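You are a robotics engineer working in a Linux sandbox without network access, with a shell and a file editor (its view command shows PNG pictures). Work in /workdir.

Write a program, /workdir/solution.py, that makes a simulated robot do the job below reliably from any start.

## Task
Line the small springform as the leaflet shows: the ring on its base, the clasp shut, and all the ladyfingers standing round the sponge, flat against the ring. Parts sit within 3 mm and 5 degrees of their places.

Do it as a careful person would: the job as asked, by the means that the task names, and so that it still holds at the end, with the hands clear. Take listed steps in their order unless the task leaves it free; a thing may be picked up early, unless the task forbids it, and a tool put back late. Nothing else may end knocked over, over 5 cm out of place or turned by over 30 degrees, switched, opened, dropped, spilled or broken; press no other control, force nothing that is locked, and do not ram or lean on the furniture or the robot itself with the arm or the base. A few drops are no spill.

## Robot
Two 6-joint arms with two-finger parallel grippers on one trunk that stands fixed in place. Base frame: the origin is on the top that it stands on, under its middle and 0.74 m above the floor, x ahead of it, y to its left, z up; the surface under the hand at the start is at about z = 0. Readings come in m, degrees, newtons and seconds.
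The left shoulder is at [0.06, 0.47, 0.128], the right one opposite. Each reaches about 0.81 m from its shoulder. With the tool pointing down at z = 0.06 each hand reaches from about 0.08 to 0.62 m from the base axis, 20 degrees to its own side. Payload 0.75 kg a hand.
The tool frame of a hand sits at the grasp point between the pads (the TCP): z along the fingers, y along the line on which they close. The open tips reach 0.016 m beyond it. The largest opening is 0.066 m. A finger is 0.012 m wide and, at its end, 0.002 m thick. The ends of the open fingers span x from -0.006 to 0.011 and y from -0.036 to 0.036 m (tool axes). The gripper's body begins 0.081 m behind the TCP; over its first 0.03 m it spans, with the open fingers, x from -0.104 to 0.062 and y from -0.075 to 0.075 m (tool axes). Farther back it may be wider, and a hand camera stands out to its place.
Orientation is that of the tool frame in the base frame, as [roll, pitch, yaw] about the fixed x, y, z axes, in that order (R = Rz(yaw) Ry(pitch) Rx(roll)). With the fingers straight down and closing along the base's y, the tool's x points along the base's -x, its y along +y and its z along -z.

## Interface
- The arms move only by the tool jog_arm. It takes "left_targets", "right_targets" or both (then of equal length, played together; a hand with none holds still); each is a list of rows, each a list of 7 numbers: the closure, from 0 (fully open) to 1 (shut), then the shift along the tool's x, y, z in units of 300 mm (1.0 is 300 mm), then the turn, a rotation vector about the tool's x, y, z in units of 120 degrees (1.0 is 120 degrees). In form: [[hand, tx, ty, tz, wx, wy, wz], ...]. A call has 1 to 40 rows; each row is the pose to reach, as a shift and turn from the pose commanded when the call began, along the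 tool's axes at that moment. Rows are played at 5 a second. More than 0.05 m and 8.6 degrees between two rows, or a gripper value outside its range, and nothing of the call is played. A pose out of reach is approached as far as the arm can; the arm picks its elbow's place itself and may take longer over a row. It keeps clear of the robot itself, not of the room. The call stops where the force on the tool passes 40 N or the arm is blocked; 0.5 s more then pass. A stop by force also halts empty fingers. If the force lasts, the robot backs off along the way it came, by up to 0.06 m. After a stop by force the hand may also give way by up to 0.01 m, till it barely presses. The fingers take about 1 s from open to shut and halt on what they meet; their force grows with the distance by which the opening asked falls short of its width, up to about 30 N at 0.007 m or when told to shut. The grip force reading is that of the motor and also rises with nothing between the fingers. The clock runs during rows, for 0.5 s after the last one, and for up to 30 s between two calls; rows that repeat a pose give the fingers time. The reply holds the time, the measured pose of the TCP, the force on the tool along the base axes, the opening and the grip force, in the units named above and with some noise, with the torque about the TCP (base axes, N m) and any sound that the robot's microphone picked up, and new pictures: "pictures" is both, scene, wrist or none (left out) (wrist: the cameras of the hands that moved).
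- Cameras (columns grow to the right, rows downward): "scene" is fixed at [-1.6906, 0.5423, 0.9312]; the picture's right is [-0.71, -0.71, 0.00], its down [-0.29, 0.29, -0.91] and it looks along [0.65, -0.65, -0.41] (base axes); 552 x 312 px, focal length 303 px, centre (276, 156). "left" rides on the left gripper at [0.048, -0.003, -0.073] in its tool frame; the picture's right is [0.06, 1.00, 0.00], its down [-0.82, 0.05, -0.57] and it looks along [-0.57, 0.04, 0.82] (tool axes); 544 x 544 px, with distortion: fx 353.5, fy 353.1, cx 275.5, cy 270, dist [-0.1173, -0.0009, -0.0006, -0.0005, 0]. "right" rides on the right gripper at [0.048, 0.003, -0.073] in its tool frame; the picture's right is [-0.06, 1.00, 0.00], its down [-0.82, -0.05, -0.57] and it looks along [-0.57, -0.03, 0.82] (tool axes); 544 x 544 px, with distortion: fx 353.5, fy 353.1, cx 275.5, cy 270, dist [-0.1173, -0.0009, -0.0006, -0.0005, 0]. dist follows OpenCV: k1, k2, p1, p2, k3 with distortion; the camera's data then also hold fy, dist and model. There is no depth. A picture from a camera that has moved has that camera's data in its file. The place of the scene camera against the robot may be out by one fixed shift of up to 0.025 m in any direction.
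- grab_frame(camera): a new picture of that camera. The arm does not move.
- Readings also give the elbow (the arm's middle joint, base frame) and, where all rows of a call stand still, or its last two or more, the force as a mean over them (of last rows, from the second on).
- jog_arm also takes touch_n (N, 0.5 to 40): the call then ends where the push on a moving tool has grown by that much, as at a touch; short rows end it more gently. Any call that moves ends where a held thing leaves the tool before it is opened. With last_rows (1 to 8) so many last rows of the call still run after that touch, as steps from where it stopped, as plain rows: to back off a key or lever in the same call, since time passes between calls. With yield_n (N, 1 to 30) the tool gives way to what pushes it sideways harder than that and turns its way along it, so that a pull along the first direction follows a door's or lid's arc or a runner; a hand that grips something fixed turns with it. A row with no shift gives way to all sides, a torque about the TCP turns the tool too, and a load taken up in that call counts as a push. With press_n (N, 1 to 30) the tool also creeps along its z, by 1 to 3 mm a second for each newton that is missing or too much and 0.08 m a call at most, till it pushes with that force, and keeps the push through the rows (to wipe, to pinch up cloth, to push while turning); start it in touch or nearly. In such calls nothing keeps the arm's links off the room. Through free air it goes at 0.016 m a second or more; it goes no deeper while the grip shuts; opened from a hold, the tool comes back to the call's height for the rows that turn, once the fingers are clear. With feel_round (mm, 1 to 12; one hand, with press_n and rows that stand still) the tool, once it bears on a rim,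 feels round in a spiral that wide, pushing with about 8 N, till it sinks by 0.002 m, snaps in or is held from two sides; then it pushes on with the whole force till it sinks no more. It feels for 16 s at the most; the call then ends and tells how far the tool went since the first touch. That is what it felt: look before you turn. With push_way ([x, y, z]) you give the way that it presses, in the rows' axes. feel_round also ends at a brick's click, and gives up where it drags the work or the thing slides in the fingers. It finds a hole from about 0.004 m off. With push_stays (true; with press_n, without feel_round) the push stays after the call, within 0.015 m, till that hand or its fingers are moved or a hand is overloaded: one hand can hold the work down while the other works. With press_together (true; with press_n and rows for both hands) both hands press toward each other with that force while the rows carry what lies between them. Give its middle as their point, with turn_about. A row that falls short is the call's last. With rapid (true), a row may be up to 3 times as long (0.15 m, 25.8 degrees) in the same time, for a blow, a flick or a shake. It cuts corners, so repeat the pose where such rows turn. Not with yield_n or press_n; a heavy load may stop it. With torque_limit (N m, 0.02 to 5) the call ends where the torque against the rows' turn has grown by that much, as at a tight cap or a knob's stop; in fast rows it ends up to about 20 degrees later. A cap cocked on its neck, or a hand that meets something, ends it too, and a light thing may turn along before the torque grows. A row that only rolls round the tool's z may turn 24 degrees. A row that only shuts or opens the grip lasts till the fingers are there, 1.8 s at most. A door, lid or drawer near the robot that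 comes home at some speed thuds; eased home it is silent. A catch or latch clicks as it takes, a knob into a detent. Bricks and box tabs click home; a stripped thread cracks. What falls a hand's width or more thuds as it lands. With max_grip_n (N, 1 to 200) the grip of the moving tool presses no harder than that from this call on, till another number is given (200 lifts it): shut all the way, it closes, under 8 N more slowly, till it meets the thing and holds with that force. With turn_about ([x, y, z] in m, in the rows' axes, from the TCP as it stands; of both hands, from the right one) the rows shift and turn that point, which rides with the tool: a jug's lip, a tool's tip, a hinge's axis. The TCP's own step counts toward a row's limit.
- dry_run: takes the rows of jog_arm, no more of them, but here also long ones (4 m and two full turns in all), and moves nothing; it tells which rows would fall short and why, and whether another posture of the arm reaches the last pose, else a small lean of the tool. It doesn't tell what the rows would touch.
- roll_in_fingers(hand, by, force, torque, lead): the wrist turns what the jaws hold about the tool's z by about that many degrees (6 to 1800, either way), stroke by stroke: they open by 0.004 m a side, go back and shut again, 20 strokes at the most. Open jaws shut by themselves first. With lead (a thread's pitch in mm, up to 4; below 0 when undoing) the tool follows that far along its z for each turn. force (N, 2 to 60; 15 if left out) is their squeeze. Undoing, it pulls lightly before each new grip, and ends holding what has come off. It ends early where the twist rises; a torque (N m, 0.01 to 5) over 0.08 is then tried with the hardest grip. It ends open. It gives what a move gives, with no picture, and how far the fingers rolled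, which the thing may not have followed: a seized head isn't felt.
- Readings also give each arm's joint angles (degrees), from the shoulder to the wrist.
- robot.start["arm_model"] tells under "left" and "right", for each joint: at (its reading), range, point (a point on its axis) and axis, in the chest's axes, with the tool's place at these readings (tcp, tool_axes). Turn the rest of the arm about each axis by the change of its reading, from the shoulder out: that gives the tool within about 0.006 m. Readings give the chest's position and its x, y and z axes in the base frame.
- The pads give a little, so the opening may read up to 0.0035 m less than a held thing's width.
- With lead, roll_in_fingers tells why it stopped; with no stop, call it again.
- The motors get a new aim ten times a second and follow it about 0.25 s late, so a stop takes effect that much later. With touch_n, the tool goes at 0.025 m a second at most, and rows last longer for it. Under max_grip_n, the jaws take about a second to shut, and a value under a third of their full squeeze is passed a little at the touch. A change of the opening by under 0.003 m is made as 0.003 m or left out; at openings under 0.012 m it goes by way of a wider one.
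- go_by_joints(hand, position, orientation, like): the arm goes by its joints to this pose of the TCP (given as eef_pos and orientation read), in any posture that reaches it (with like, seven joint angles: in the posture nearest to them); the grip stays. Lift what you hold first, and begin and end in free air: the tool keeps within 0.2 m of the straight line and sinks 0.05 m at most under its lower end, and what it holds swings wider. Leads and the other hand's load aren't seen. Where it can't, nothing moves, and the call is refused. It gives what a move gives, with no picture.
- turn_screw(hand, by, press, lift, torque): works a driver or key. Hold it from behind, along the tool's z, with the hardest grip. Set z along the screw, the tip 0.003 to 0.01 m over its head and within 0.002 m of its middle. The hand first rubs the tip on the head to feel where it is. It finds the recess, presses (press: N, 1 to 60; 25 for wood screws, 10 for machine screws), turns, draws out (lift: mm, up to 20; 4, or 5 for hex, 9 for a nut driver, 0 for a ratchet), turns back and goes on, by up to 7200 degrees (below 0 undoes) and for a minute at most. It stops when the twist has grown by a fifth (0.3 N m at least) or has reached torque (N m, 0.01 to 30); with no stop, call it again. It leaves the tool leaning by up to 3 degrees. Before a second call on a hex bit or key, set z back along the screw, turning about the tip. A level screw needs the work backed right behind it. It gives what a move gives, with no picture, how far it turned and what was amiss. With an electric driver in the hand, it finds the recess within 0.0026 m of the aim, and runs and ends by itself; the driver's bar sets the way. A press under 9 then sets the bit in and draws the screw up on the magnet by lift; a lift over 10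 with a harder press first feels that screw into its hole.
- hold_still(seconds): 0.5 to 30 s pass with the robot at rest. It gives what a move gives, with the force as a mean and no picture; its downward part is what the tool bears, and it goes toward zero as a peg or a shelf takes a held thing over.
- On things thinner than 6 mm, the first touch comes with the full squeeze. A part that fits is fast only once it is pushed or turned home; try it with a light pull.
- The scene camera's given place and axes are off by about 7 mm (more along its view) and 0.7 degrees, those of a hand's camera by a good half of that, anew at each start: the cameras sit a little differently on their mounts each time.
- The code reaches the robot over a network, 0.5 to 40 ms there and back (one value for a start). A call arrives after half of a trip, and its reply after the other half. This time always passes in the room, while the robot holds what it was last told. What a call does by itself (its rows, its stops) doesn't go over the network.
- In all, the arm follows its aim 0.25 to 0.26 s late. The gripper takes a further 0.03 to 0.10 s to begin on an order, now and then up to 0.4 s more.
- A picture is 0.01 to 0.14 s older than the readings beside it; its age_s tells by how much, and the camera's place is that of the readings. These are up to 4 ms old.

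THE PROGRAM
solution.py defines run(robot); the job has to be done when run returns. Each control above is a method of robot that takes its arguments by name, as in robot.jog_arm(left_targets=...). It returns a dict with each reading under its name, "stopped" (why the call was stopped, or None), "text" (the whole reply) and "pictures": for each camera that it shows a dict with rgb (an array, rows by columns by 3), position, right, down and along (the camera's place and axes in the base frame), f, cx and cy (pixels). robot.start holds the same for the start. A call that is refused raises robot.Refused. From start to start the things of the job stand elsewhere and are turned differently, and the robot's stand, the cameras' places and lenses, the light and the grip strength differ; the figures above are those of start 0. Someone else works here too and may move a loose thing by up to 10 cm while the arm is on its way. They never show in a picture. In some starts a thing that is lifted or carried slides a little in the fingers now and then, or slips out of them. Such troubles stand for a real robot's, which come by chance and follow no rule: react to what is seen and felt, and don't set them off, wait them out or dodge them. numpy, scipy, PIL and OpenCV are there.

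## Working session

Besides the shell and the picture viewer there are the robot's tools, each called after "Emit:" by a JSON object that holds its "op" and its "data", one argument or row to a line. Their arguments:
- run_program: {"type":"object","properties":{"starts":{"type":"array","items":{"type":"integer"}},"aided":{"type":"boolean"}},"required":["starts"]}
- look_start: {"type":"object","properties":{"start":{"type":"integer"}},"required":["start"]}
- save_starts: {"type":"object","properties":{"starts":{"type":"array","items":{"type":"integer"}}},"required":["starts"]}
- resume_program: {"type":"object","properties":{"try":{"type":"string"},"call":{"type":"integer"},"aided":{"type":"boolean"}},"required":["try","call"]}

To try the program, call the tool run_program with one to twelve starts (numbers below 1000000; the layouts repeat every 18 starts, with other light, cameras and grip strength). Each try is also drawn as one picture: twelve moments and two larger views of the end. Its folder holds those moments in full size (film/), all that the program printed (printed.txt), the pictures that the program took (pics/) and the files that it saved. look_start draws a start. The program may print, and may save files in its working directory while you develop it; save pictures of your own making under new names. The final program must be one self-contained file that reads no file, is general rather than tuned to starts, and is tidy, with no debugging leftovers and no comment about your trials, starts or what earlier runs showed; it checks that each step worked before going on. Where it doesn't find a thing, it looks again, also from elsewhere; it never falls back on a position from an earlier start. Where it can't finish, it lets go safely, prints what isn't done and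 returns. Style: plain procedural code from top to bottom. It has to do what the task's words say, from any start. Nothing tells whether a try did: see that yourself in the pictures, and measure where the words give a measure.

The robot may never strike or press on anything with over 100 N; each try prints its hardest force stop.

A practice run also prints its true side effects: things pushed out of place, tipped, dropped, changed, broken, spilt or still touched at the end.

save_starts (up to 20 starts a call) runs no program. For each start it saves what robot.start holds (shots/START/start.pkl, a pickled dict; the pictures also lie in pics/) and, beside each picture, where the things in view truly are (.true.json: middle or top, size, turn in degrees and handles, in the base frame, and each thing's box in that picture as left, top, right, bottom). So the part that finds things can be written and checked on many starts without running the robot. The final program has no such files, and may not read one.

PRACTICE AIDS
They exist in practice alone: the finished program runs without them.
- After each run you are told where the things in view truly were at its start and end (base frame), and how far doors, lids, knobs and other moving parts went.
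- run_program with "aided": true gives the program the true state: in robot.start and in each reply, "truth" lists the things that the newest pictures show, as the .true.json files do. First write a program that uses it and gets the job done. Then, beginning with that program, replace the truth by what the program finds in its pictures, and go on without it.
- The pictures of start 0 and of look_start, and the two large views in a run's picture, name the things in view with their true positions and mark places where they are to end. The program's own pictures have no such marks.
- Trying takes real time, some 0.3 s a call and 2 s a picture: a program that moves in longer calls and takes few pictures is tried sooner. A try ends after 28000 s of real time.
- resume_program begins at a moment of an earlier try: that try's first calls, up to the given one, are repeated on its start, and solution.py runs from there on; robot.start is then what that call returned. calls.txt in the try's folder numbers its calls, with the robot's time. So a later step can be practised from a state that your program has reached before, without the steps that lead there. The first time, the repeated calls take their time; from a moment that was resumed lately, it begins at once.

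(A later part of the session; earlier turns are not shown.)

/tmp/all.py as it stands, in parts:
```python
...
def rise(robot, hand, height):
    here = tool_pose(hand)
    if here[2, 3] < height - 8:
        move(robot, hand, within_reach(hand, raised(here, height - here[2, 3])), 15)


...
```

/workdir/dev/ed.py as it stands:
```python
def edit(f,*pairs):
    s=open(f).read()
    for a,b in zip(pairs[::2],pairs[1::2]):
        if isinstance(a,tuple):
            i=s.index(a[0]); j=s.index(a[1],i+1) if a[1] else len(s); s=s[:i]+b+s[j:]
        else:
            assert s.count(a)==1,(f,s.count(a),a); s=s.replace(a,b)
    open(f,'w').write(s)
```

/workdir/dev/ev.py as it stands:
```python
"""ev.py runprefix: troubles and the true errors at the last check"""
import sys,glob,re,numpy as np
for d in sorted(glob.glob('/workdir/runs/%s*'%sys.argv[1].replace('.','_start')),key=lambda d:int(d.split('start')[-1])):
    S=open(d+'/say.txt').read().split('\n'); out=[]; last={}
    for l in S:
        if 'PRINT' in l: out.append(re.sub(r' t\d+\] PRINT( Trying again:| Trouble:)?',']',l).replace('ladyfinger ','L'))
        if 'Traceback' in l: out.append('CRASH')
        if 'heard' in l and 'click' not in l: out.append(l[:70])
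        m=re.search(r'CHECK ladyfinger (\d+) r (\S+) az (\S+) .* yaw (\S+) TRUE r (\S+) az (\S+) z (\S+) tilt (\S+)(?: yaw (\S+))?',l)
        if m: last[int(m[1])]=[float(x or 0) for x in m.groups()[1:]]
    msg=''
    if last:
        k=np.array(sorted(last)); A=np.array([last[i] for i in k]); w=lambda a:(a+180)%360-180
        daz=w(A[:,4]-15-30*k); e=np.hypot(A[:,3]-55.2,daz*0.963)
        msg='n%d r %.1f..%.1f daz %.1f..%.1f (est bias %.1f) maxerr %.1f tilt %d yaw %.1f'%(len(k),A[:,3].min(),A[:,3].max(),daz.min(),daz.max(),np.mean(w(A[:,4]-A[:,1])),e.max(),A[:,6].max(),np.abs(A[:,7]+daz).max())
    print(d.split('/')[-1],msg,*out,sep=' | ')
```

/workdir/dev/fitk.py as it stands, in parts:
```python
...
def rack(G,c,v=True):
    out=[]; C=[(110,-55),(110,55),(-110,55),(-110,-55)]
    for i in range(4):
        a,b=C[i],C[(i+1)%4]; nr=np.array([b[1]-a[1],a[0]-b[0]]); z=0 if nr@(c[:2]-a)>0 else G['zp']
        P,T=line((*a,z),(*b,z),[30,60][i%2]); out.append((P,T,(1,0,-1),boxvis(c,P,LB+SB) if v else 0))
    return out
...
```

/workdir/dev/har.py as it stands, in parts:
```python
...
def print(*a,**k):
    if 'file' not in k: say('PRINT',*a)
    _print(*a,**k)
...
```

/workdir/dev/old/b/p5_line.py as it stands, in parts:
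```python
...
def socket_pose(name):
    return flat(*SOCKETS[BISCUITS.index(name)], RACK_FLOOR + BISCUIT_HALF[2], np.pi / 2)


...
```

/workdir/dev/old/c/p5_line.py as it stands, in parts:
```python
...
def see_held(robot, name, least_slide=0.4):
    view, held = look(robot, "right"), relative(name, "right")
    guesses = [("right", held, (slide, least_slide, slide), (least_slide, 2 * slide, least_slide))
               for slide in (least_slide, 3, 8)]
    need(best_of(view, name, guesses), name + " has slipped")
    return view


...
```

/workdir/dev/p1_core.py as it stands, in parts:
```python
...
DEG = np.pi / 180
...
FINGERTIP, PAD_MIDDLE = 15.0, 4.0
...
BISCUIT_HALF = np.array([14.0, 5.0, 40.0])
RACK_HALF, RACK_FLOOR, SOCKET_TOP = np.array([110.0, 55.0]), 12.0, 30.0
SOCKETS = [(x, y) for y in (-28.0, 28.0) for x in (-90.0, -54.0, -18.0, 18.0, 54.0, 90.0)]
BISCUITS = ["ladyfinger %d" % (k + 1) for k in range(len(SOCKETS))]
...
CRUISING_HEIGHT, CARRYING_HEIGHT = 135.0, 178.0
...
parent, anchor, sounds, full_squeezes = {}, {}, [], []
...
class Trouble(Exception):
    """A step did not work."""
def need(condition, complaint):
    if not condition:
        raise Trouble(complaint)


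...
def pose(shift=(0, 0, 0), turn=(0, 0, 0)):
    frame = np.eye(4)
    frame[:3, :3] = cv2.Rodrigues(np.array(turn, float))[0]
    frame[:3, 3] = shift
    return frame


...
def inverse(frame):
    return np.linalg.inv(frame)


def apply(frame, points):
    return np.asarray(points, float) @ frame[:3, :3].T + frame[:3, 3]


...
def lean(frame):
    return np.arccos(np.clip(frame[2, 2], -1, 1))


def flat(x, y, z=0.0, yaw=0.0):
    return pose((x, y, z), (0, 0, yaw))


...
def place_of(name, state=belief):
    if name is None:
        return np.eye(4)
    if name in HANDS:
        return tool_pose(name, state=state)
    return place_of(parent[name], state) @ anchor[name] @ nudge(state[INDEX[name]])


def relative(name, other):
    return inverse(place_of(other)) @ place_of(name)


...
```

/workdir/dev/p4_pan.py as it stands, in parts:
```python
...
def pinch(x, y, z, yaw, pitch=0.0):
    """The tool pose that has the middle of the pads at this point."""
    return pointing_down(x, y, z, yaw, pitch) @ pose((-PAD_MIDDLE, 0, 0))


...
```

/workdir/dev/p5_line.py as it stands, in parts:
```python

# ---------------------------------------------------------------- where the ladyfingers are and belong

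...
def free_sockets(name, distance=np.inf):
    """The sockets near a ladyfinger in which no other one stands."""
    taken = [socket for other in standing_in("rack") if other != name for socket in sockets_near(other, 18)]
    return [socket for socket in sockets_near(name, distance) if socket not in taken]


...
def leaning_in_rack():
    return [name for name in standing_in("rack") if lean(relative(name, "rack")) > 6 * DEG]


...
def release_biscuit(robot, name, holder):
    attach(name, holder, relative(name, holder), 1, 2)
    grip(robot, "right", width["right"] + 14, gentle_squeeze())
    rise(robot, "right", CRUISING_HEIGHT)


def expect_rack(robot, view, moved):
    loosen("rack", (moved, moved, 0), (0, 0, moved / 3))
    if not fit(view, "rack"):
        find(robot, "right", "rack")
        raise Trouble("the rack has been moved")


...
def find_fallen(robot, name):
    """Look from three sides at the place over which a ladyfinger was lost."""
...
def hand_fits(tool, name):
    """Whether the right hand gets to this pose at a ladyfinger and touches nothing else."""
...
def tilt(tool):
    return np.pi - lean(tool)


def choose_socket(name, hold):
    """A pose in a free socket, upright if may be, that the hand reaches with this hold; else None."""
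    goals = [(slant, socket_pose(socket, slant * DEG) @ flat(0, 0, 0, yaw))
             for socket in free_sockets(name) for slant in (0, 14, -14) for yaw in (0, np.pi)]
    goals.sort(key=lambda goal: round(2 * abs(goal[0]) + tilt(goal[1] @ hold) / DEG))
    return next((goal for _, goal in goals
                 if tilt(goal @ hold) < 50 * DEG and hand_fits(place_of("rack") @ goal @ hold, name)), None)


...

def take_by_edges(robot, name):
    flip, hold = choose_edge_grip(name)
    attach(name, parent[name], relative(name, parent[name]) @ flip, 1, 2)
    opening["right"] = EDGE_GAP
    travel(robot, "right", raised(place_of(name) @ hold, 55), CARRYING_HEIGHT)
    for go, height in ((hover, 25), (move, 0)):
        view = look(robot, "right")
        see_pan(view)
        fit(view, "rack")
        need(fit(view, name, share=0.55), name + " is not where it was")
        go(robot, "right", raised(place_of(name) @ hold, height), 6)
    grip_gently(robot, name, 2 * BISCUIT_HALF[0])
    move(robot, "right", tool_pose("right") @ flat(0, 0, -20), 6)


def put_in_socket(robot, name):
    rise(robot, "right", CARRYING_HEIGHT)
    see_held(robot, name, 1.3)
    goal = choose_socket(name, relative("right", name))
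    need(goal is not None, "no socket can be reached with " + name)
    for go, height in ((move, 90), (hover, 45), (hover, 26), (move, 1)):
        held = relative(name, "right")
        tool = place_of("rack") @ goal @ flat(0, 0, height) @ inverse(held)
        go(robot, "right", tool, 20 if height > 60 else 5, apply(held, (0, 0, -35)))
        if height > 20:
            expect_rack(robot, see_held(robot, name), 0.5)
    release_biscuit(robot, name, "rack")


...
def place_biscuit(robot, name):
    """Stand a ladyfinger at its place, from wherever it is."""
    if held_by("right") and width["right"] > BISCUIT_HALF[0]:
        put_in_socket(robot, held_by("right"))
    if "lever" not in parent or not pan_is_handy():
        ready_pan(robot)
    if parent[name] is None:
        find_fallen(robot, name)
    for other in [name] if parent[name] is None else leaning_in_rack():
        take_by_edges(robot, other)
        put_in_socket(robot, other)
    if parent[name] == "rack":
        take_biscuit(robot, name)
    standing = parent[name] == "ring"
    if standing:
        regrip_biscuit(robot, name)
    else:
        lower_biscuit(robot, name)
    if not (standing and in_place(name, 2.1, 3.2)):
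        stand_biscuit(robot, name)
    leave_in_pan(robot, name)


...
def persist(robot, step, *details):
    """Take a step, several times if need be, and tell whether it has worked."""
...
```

```bash
cd /workdir/dev && python3 ev.py 037 | cut -c1-100; cat > /tmp/e.py <<'E'
exec(open('/workdir/dev/ed.py').read())
edit('p5_line.py',('def choose_socket','def take_by_edges'),'''def standing_poses(name):
    """A ladyfinger in one of the free sockets, in the rack's frame."""
    return [socket_pose(socket, slant * DEG) for socket in free_sockets(name) for slant in (0, 14, -14)]


def lying_poses(name):
    """A ladyfinger lying on the emptied rack, where the hand has room to take it again by one end."""
    return [flat(*SOCKETS[2], SOCKET_TOP + BISCUIT_HALF[1], np.pi / 2) @ pose(turn=(side * np.pi / 2, 0, 0))
            for side in (1, -1) if len(free_sockets(name)) == len(SOCKETS)]


def choose_pose(name, hold, poses):
    """Of these poses on the rack, the most upright one that the hand reaches with this hold; else None."""
    goals = [frame @ flat(0, 0, 0, yaw) for frame in poses for yaw in (0, np.pi)]
    goals.sort(key=lambda goal: round((2 * lean(goal) + tilt(goal @ hold)) / DEG))
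    return next((goal for goal in goals
                 if tilt(goal @ hold) < 50 * DEG and hand_fits(place_of("rack") @ goal @ hold, name)), None)


def choose_edge_grip(name):
    """Which way up to count a ladyfinger, and a hold across its width by which it can be put on the rack."""
    flips = [pose(turn=np.pi * axis) for axis in np.eye(4, 3)]
    holds = [pose((0, -1, along), (-slant * DEG, 0, 0)) @ pinch(0, 0, FINGERTIP, side * np.pi / 2)
             for along in (22, 10) for slant in (0, 15, 30, 38, 46, 54, 62, 76, 90) for side in (1, -1)]
    ways = [(flip, hold, place_of(name) @ flip @ hold) for flip in flips for hold in holds]
    ways = [way for way in ways if tilt(way[2]) < 55 * DEG and hand_fits(way[2], name)]
    for poses, weight in ((standing_poses(name), 1), (lying_poses(name), 0)):
        for flip, hold, _ in sorted(ways, key=lambda way: np.hypot(weight * tilt(way[1]), tilt(way[2]))):
            if choose_pose(name, hold, poses) is not None:
                return flip, hold
    raise Trouble(name + " lies where the fingers cannot get at it")


''',('def put_in_socket','# ------'),'''def put_on_rack(robot, name):
    """Stand the held ladyfinger in a socket; if the hold does not allow that, lay it on the rack."""
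    rise(robot, "right", CARRYING_HEIGHT)
    see_held(robot, name, 1.3)
    goal = choose_pose(name, relative("right", name), standing_poses(name) + lying_poses(name))
    need(goal is not None, "the rack cannot be reached with " + name)
    way_out = goal[:3, 2] if lean(goal) < 45 * DEG else np.array([0, 0, 1])
    for go, height in ((move, 90), (hover, 45), (hover, 26), (move, 1)):
        held = relative(name, "right")
        tool = place_of("rack") @ pose(height * way_out) @ goal @ inverse(held)
        go(robot, "right", tool, 20 if height > 60 else 5, apply(held, (0, 0, -35)))
        if height > 20:
            expect_rack(robot, see_held(robot, name), 0.5)
    release_biscuit(robot, name, "rack")


''','''    if parent[name] == "rack":
        take_biscuit''','''    if parent[name] == "rack":
        take_biscuit''',
('    if parent[name] is None:\n        find_fallen','    if parent[name] == "rack":'),'''    if parent[name] is None:
        find_fallen(robot, name)
    if parent[name] is None:
        take_by_edges(robot, name)
        put_in_socket(robot, name)
    for other in leaning_in_rack():
        take_by_edges(robot, other)
        put_in_socket(robot, other)
''')
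s=open('p5_line.py').read().replace('put_in_socket','put_on_rack'); open('p5_line.py','w').write(s)
E
python3 /tmp/e.py; for s in 55 61 62 59; do grep "PRINT" ../runs/037_start$s/say.txt | cut -c1-40 | tr '\n' ' '; echo; done; cat > x16.py <<'E'

def experiment(robot):
    for name in BISCUITS:
        if parent[name] != "ring": print(name,persist(robot, place_biscuit, name))
    persist(robot, let_go); persist(robot, tidy_lining)
E
```

```text
037_start55 | n11 r 53.9..55.9 daz -1.7..0.4 (est bias -0.2) maxerr 2.1 tilt 0 yaw 1.0 | [c120 v40] 
037_start59 | n12 r 54.6..56.0 daz -2.0..1.0 (est bias 0.1) maxerr 2.1 tilt 180 yaw 2.0 | [c209 v70]
037_start60 | n12 r 54.4..56.0 daz -2.8..1.6 (est bias -0.3) maxerr 2.8 tilt 0 yaw 3.0 | [c142 v48] 
037_start61 | n11 r 53.8..55.9 daz -2.3..0.8 (est bias -0.3) maxerr 2.6 tilt 0 yaw 1.0 | [c239 v83] 
037_start62 | n11 r 53.6..56.4 daz -0.2..1.7 (est bias 0.9) maxerr 2.3 tilt 0 yaw 1.0 | [c229 v77] D
037_start63 | n12 r 54.4..56.7 daz -1.4..1.5 (est bias 0.5) maxerr 2.0 tilt 180 yaw 2.0 | [c251 v88]
[c120 v40 t167] PRINT DROP ladyfinger 2  [c123 v40 t171] PRINT Trouble: the right [c131 v43 t184] PRINT Trouble: ladyfinge [c137 v46 t197] PRINT Trouble: ladyfinge [c143 v49 t209] PRINT Trouble: ladyfinge [c149 v52 t221] PRINT Trouble: ladyfinge [c155 v55 t234] PRINT Trouble: ladyfinge [c377 v139 t509] PRINT Trouble: ladyfing [c383 v142 t522] PRINT Trouble: ladyfing [c389 v145 t536] PRINT Trouble: ladyfing [c395 v148 t549] PRINT Trouble: ladyfing [c401 v151 t562] PRINT Trouble: ladyfing [c407 v154 t575] PRINT Trouble: ladyfing [c414 v157 t590] PRINT Not done: 1 of th 
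[c239 v83 t288] PRINT DROP ladyfinger 7  [c242 v83 t292] PRINT Trouble: the right [c250 v86 t306] PRINT Trouble: ladyfinge [c256 v89 t319] PRINT Trouble: ladyfinge [c262 v92 t332] PRINT Trouble: ladyfinge [c268 v95 t344] PRINT Trouble: ladyfinge [c274 v98 t357] PRINT Trouble: ladyfinge [c386 v141 t494] PRINT Trouble: ladyfing [c392 v144 t507] PRINT Trouble: ladyfing [c398 v147 t519] PRINT Trouble: ladyfing [c404 v150 t532] PRINT Trouble: ladyfing [c410 v153 t545] PRINT Trouble: ladyfing [c416 v156 t557] PRINT Trouble: ladyfing [c423 v159 t572] PRINT Not done: 1 of th 
[c229 v77 t284] PRINT DROP ladyfinger 6  [c232 v77 t290] PRINT Trouble: the right [c240 v80 t305] PRINT Trouble: ladyfinge [c246 v83 t320] PRINT Trouble: ladyfinge [c252 v86 t338] PRINT Trouble: ladyfinge [c258 v89 t353] PRINT Trouble: ladyfinge [c264 v92 t371] PRINT Trouble: ladyfinge [c405 v145 t544] PRINT Trouble: ladyfing [c419 v150 t569] PRINT Trouble: the lady [c428 v153 t586] PRINT Trouble: ladyfing [c430 v154 t592] PRINT Trouble: ladyfing [c436 v157 t603] PRINT Trouble: ladyfing [c438 v158 t609] PRINT Trouble: ladyfing [c444 v161 t622] PRINT Not done: 1 of th 
[c209 v70 t265] PRINT DROP ladyfinger 5  [c212 v70 t270] PRINT Trouble: the right [c220 v73 t283] PRINT Trouble: ladyfinge [c226 v76 t296] PRINT Trouble: ladyfinge [c232 v79 t309] PRINT Trouble: ladyfinge [c238 v82 t322] PRINT Trouble: ladyfinge [c244 v85 t335] PRINT Trouble: ladyfinge [c446 v159 t593] PRINT Trouble: ladyfing [c498 v177 t665] PRINT The springform is 
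```

```bash
cd /workdir/dev && wc -l p*.py && cat mk.py && cat x16.py && cat p1_core.py
```

```text
  331 p1_core.py
  444 p2_vision.py
  165 p3_find.py
  217 p4_pan.py
  445 p5_line.py
   12 pc.py
   16 plot.py
 1630 total
"""mk.py [exp.py|-|final] [run call]"""
import sys,glob,pickle,gzip,base64,zlib
src=''.join(open(f).read() for f in sorted(glob.glob('/workdir/dev/p[0-9]_*.py')))
a=sys.argv[1:]
if a[:1]==['final']: src=src.rstrip()+'\n'
else:
    src+=open('/workdir/dev/dbg.py').read()+open('/workdir/dev/har.py').read()
    if a and a[0]!='-': src+=open(a[0]).read()
    if len(a)>1:
        L=pickle.load(gzip.open(glob.glob('/workdir/runs/'+(a[1].replace('.','_start') if '.' in a[1] else a[1]+'*'))[0]+'/log.pkz')); c=[c for c in L['calls'] if c['no']==int(a[2])+1][0]
        src+='\nSNAPNO=%s\nSNAP=%r\n'%(a[2],base64.b64encode(zlib.compress(pickle.dumps(c['snap']))))
compile(src,'s','exec'); open('/workdir/solution.py','w').write(src)

def experiment(robot):
    for name in BISCUITS:
        if parent[name] != "ring": print(name,persist(robot, place_biscuit, name))
    persist(robot, let_go); persist(robot, tidy_lining)
"""Line a small springform: ring on the base, clasp shut, twelve ladyfingers round the sponge.

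The left hand sets the ring on the base, shuts the clasp and brings the pan within reach of the
right hand, which stands the ladyfingers in it. The arms' readings are off by some degrees, so
every picture is matched against outlines of the parts, and one Kalman filter keeps track of the
arms' errors and of where the parts are.

Lengths are in mm, angles in radians, and poses are 4 x 4 matrices.
"""
import cv2
import numpy as np
from scipy.spatial.transform import Rotation

DEG = np.pi / 180
HANDS = ("left", "right")
SIDE = {"left": -1, "right": 1}

# The arms
UPPER_ARM, ELBOW_OFFSET, FOREARM, HAND_LENGTH = 300.0, 59.5, 300.0, 199.8
MAX_STRETCH, SHOULDER_CLEARANCE = 598.0, 178.0
JOINT_LOW = np.array([-171, -100, 5, -171, -101, -171]) * DEG
JOINT_HIGH = np.array([171, 68, 174, 171, 123, 171]) * DEG
JOINT_FRICTION = np.array([0.24, 0.60, 0.40, 0.18, 0.15, 0.28]) * DEG
JOINT_SAG = np.array([0, 0.3, 0.7, 0, 0.1, 0]) * DEG
FULL_OPENING = 66.0
FINGERTIP, PAD_MIDDLE = 15.0, 4.0

# The parts
FLANGE_RADIUS, FLANGE_TOP, FLOOR_TOP = 70.0, 3.0, 9.0
SPONGE_RADIUS, SPONGE_TOP = 48.0, 30.0
RING_INSIDE, BEAD_RADIUS, BEAD, RING_HEIGHT = 61.3, 63.3, 1.3, 52.0
CLASP_PIVOT = (12.5, -68.6, 28.0)
BISCUIT_HALF = np.array([14.0, 5.0, 40.0])
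RACK_HALF, RACK_FLOOR, SOCKET_TOP = np.array([110.0, 55.0]), 12.0, 30.0
SOCKETS = [(x, y) for y in (-28.0, 28.0) for x in (-90.0, -54.0, -18.0, 18.0, 54.0, 90.0)]
BISCUITS = ["ladyfinger %d" % (k + 1) for k in range(len(SOCKETS))]
THINGS = ["base", "ring", "lever", "rack", "left fingers", "right fingers"] + BISCUITS

# How the job is done
CRUISING_HEIGHT, CARRYING_HEIGHT = 135.0, 178.0
WALL_GRIP_HEIGHT, BISCUIT_GRIP_HEIGHT = 43.0, 36.0
SLOT_RADIUS = 55.0
SLOTS = dict(zip(BISCUITS, (45 + 30 * np.arange(12)) * DEG))
ROOM_FOR_LAST = dict(zip(BISCUITS, (0.7, 0.45, 0.2, 0, 0, 0, 0, 0, -0.25, -0.5, -0.75, 0)))
SLOT_REACH, POST_RADIUS, EDGE_GAP = 525.0, 85.0, 37.0
OVERHEAD = np.array([0, 0, 300.0])
ANY_ANGLE, SHUT = np.arange(0, 91, 2), [0]
FROM_ABOVE, OFF_CENTRE, ASLANT = (18, 12, 6, 0, -6, -12, -20, -30, -40), (0, -10, 10, -20), (-15, -25, -5, -40)
SEARCH_PLACES = {"base": [(300, 70), (300, 270), (220, -20), (300, 450)],
                 "ring": [(310, 310), (300, 120), (320, 480), (200, 200)],
                 "rack": [(330, -240), (280, -80), (320, -420)]}

# An arm's errors: joint offsets, bending, its stand, the camera's mount and what is left over
OFFSETS, BENDING, STAND, MOUNT, SLACK = (slice(k, k + 6) for k in range(0, 30, 6))
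SLACK_SIGMA = np.array([0.8] * 3 + [0.25 * DEG] * 3)
ARM_SIGMA = np.r_[np.array([1.5, 1.5, 1.5, 2.5, 2.5, 2.5]) * DEG, [0.7 * DEG] * 6,
                  [2.0] * 3, [0.3 * DEG] * 3, [5.0] * 3, [0.4 * DEG] * 3, SLACK_SIGMA]
INDEX = {"left": np.arange(30), "right": np.arange(30, 60)}
INDEX.update({name: 60 + 6 * k + np.arange(6) for k, name in enumerate(THINGS)})

# What the program knows while it runs
belief = np.zeros(60 + 6 * len(THINGS))
spread = np.zeros((len(belief), len(belief)))
parent, anchor, sounds, full_squeezes = {}, {}, [], []
joints, width, squeeze, opening, aim, mount, last_look, taken_at = ({} for _ in range(8))


class Trouble(Exception):
    """A step did not work."""


def need(condition, complaint):
    if not condition:
        raise Trouble(complaint)


# ---------------------------------------------------------------- poses and kinematics

def pose(shift=(0, 0, 0), turn=(0, 0, 0)):
    frame = np.eye(4)
    frame[:3, :3] = cv2.Rodrigues(np.array(turn, float))[0]
    frame[:3, 3] = shift
    return frame


def nudge(six):
    return pose(six[:3], six[3:])


def twist(frame):
    return np.r_[frame[:3, 3], Rotation.from_matrix(frame[:3, :3]).as_rotvec()]


def inverse(frame):
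    return np.linalg.inv(frame)


def apply(frame, points):
    return np.asarray(points, float) @ frame[:3, :3].T + frame[:3, 3]


def unit(vectors):
    return vectors / np.maximum(np.linalg.norm(vectors, axis=-1, keepdims=True), 1e-9)


def wrap(angle):
    return (angle + np.pi) % (2 * np.pi) - np.pi


def bearing(vector):
    return np.arctan2(vector[1], vector[0])


def heading(frame):
    return bearing(frame[:2, 0])


def lean(frame):
    return np.arccos(np.clip(frame[2, 2], -1, 1))


def flat(x, y, z=0.0, yaw=0.0):
    return pose((x, y, z), (0, 0, yaw))


def raised(frame, height):
    return flat(0, 0, height) @ frame


def pointing_down(x, y, z, yaw, pitch=0.0):
    return flat(x, y, z, yaw) @ pose(turn=(0, np.pi + pitch, 0))


def shoulder(hand):
    return np.array([60.0, -470.0 * SIDE[hand], 128.0])


def forward(hand, q):
    return (pose(shoulder(hand), (0, 0, q[0])) @ pose(turn=(0, q[1], 0))
            @ pose((ELBOW_OFFSET, 0, UPPER_ARM), (0, q[2], 0)) @ pose((0, 0, FOREARM), (0, 0, q[3]))
            @ pose(turn=(0, q[4], 0)) @ pose((0, 0, HAND_LENGTH), (0, 0, q[5])))


def wrist_of(hand, frame):
    return frame[:3, 3] - HAND_LENGTH * frame[:3, 2] - shoulder(hand)


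def backward(hand, frame):
    wrist = wrist_of(hand, frame)
    upper, kink = np.hypot(ELBOW_OFFSET, UPPER_ARM), np.arctan2(ELBOW_OFFSET, UPPER_ARM)
    bend = np.arccos(np.clip((wrist @ wrist - upper ** 2 - FOREARM ** 2) / (2 * upper * FOREARM), -1, 1))
    swing = bearing(wrist)
    lift = (np.arctan2(np.hypot(*wrist[:2]), wrist[2]) - kink
            - np.arctan2(FOREARM * np.sin(bend), upper + FOREARM * np.cos(bend)))
    rest = pose(turn=(0, -lift - bend - kink, 0)) @ pose(turn=(0, 0, -swing)) @ frame
    return np.array([swing, lift, bend + kink, bearing(rest[:2, 2]), lean(rest),
                     np.arctan2(rest[2, 1], -rest[2, 0])])


def tool_pose(hand, q=None, state=belief):
    """Where the tool truly is at these joint readings."""
    q = joints[hand] if q is None else q
    errors = state[INDEX[hand]]
    give, slope = errors[BENDING], np.sin(q[1] + q[2])
    bent = [0, give[0] * (np.sin(q[1] + 0.2) + slope - 1), give[1] * (slope - 1),
            give[2] * np.sin(q[3]) + 0.3 * give[3] * np.sin(q[5]),
            give[4] * np.sin(q[1] + q[2] + q[4]) + 0.3 * give[5] * np.cos(q[5]), 0]
    return nudge(errors[STAND]) @ forward(hand, q + errors[OFFSETS] + bent) @ nudge(errors[SLACK])


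def camera_pose(hand, state=belief):
    return tool_pose(hand, state=state) @ mount[hand] @ nudge(state[INDEX[hand]][MOUNT])


def reading_for(hand, goal):
    """The tool pose that is read when the tool is truly at the goal."""
    reading = goal
    for _ in range(5):
        q = backward(hand, reading)
        reading = goal @ inverse(tool_pose(hand, q)) @ forward(hand, q)
    return reading


def in_reach(hand, goal, margin=0.0):
    reading = reading_for(hand, goal)
    q = backward(hand, reading)
    beside = reading[:3, 3] - shoulder(hand)
    return bool(np.linalg.norm(wrist_of(hand, reading)) < MAX_STRETCH - margin
                and (beside[2] > -10 or np.linalg.norm(beside[:2]) > SHOULDER_CLEARANCE + 2 * margin)
                and np.all(q > JOINT_LOW + margin * DEG / 2) and np.all(q < JOINT_HIGH - margin * DEG / 2))


# ---------------------------------------------------------------- where things are

def place_of(name, state=belief):
    if name is None:
        return np.eye(4)
    if name in HANDS:
        return tool_pose(name, state=state)
    return place_of(parent[name], state) @ anchor[name] @ nudge(state[INDEX[name]])


def relative(name, other):
    return inverse(place_of(other)) @ place_of(name)


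def loosen(name, mm, degrees, pivot=np.eye(4)):
    """Allow that a thing has moved by about this much along and about the axes of a pivot on it."""
    sigma = np.r_[np.broadcast_to(mm, 3), np.broadcast_to(degrees, 3) * DEG]
    axes = pivot[:3, :3]
    effect = np.block([[axes, np.cross(pivot[:3, 3], axes.T).T], [0 * axes, axes]]) * sigma
    spread[np.ix_(INDEX[name], INDEX[name])] += effect @ effect.T


def attach(name, holder, frame, mm, degrees):
    """From now on the thing is taken to ride on the holder (None: the table) at this pose."""
    parent[name], anchor[name] = holder, frame
    belief[INDEX[name]] = 0
    spread[INDEX[name], :] = 0
    spread[:, INDEX[name]] = 0
    loosen(name, mm, degrees)


def riders(name):
    """The thing and all that rides on it."""
    return [name] + [rider for other in parent if parent[other] == name for rider in riders(other)]


def carriers(name):
    """The thing and all that it rides on."""
    return [name] + (carriers(parent[name]) if parent.get(name) else [])


def remember():
    return belief.copy(), spread.copy(), dict(parent), dict(anchor)


def recall(memory):
    belief[:], spread[:] = memory[:2]
    for table, kept in zip((parent, anchor), memory[2:]):
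        table.clear()
        table.update(kept)


# ---------------------------------------------------------------- moving

def take_readings(reply):
    for hand in HANDS:
        turn = Rotation.from_euler("xyz", reply[hand + "_orientation"], degrees=True).as_rotvec()
        joints[hand] = backward(hand, pose(np.array(reply[hand + "_eef_pos"]) * 1000, turn))
        width[hand], squeeze[hand] = reply[hand + "_width"] * 1000, reply[hand + "_finger_force"]
    sounds.extend(line for line in reply["text"].splitlines() if line.startswith("heard"))


def play(robot, hand, path, **options):
    """Play commanded tool poses, five a second. A stop on the way raises Trouble."""
    while path:
        steps = []
        for frame in path[:40]:
            step = twist(inverse(aim[hand]) @ frame)
            if np.linalg.norm(step[3:]) > 160 * DEG:
                break
            steps.append(step)
        closure = 1 - opening[hand] / FULL_OPENING
        rows = [np.r_[closure, step[:3] / 300, step[3:] / (120 * DEG)].tolist() for step in steps]
        reply = robot.jog_arm(**{hand + "_targets": rows}, **options)
        aim[hand], path = path[len(rows) - 1], path[len(rows):]
        take_readings(reply)
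        if reply["stopped"] or "out of reach" in reply["text"]:
            aim[hand] = forward(hand, joints[hand] - JOINT_SAG)
            raise Trouble("the %s arm was stopped: %s" % (hand, reply["stopped"] or "out of reach"))


def path_to(hand, command, stride):
    """Commanded poses on a straight line to these joint angles; the wrist turns as its joints allow."""
    begin, end = backward(hand, aim[hand]), forward(hand, command)[:3, 3]
    fine = [forward(hand, begin + part * (command - begin)) for part in np.linspace(0, 1, 9)]
    turn = 8 * max(np.linalg.norm(twist(inverse(a) @ b)[3:]) for a, b in zip(fine, fine[1:]))
    count = int(max(np.linalg.norm(end - aim[hand][:3, 3]) / stride, turn / (7.5 * DEG))) + 1
    path = []
    for part in np.arange(1, count + 1) / count:
        frame = forward(hand, begin + part * (command - begin))
        frame[:3, 3] = (1 - part) * aim[hand][:3, 3] + part * end
        path.append(frame)
    return path


def joint_moves(hand, goal, tip):
    """Joint changes toward the goal. Joints that need to turn too little to come unstuck stay,
    and the others make up for them at the tip, a point in the tool's frame."""
    q = joints[hand]
    target = backward(hand, reading_for(hand, goal))
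    if np.abs(target - q).max() > 10 * DEG:
        return target - q
    there = inverse(tool_pose(hand, target) @ pose(tip))
    effect = np.array([twist(there @ tool_pose(hand, target + step) @ pose(tip)) for step in np.eye(6) * 1e-5]).T
    effect *= np.array([1, 1, 1, 30, 30, 30])[:, None] / 1e-5
    moves, free = target - q, np.ones(6, bool)
    for least in ([0, 0, 0, 0.6, 0, 0.9], [0.025, 0.03, 0.03, 0, 0.03, 0]):
        free &= np.abs(moves) > np.array(least) * DEG
        moves = np.zeros(6)
        moves[free] = np.linalg.lstsq(effect[:, free], effect @ (target - q), rcond=None)[0]
    return moves


def move(robot, hand, goal, stride=25.0, tip=(0, 0, FINGERTIP)):
    """Go straight to a true tool pose, aiming past it by the joints' friction and sag.
    Where the arm comes to rest tells more about the pose that it is really being told to hold."""
    need(in_reach(hand, goal), "the %s hand cannot reach %s" % (hand, np.round(goal[:3, 3])))
    moves = joint_moves(hand, goal, tip)
    target = joints[hand] + moves
    command = np.where(moves != 0, target - JOINT_SAG + JOINT_FRICTION * np.sign(moves), backward(hand, aim[hand]))
    path = path_to(hand, command, stride)
    play(robot, hand, path + path[-1:])
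    aim[hand] = forward(hand, command + 0.5 * np.clip(joints[hand] - target, -2 * DEG, 2 * DEG) * (moves != 0))


def hover(robot, hand, goal, stride, tip=(0, 0, FINGERTIP), leeway=3.5):
    """Go to a pose in free air, and make sure that the tip has come within so many mm of its place."""
    for _ in range(6):
        move(robot, hand, goal, stride, tip)
        if np.linalg.norm(apply(tool_pose(hand), tip) - apply(goal, tip)) < leeway:
            return
    raise Trouble("the %s hand does not come to rest where it is sent" % hand)


def grip(robot, hand, gap, force=200.0, rows=2):
    opening[hand] = gap
    play(robot, hand, [aim[hand]] * rows, max_grip_n=force)
```

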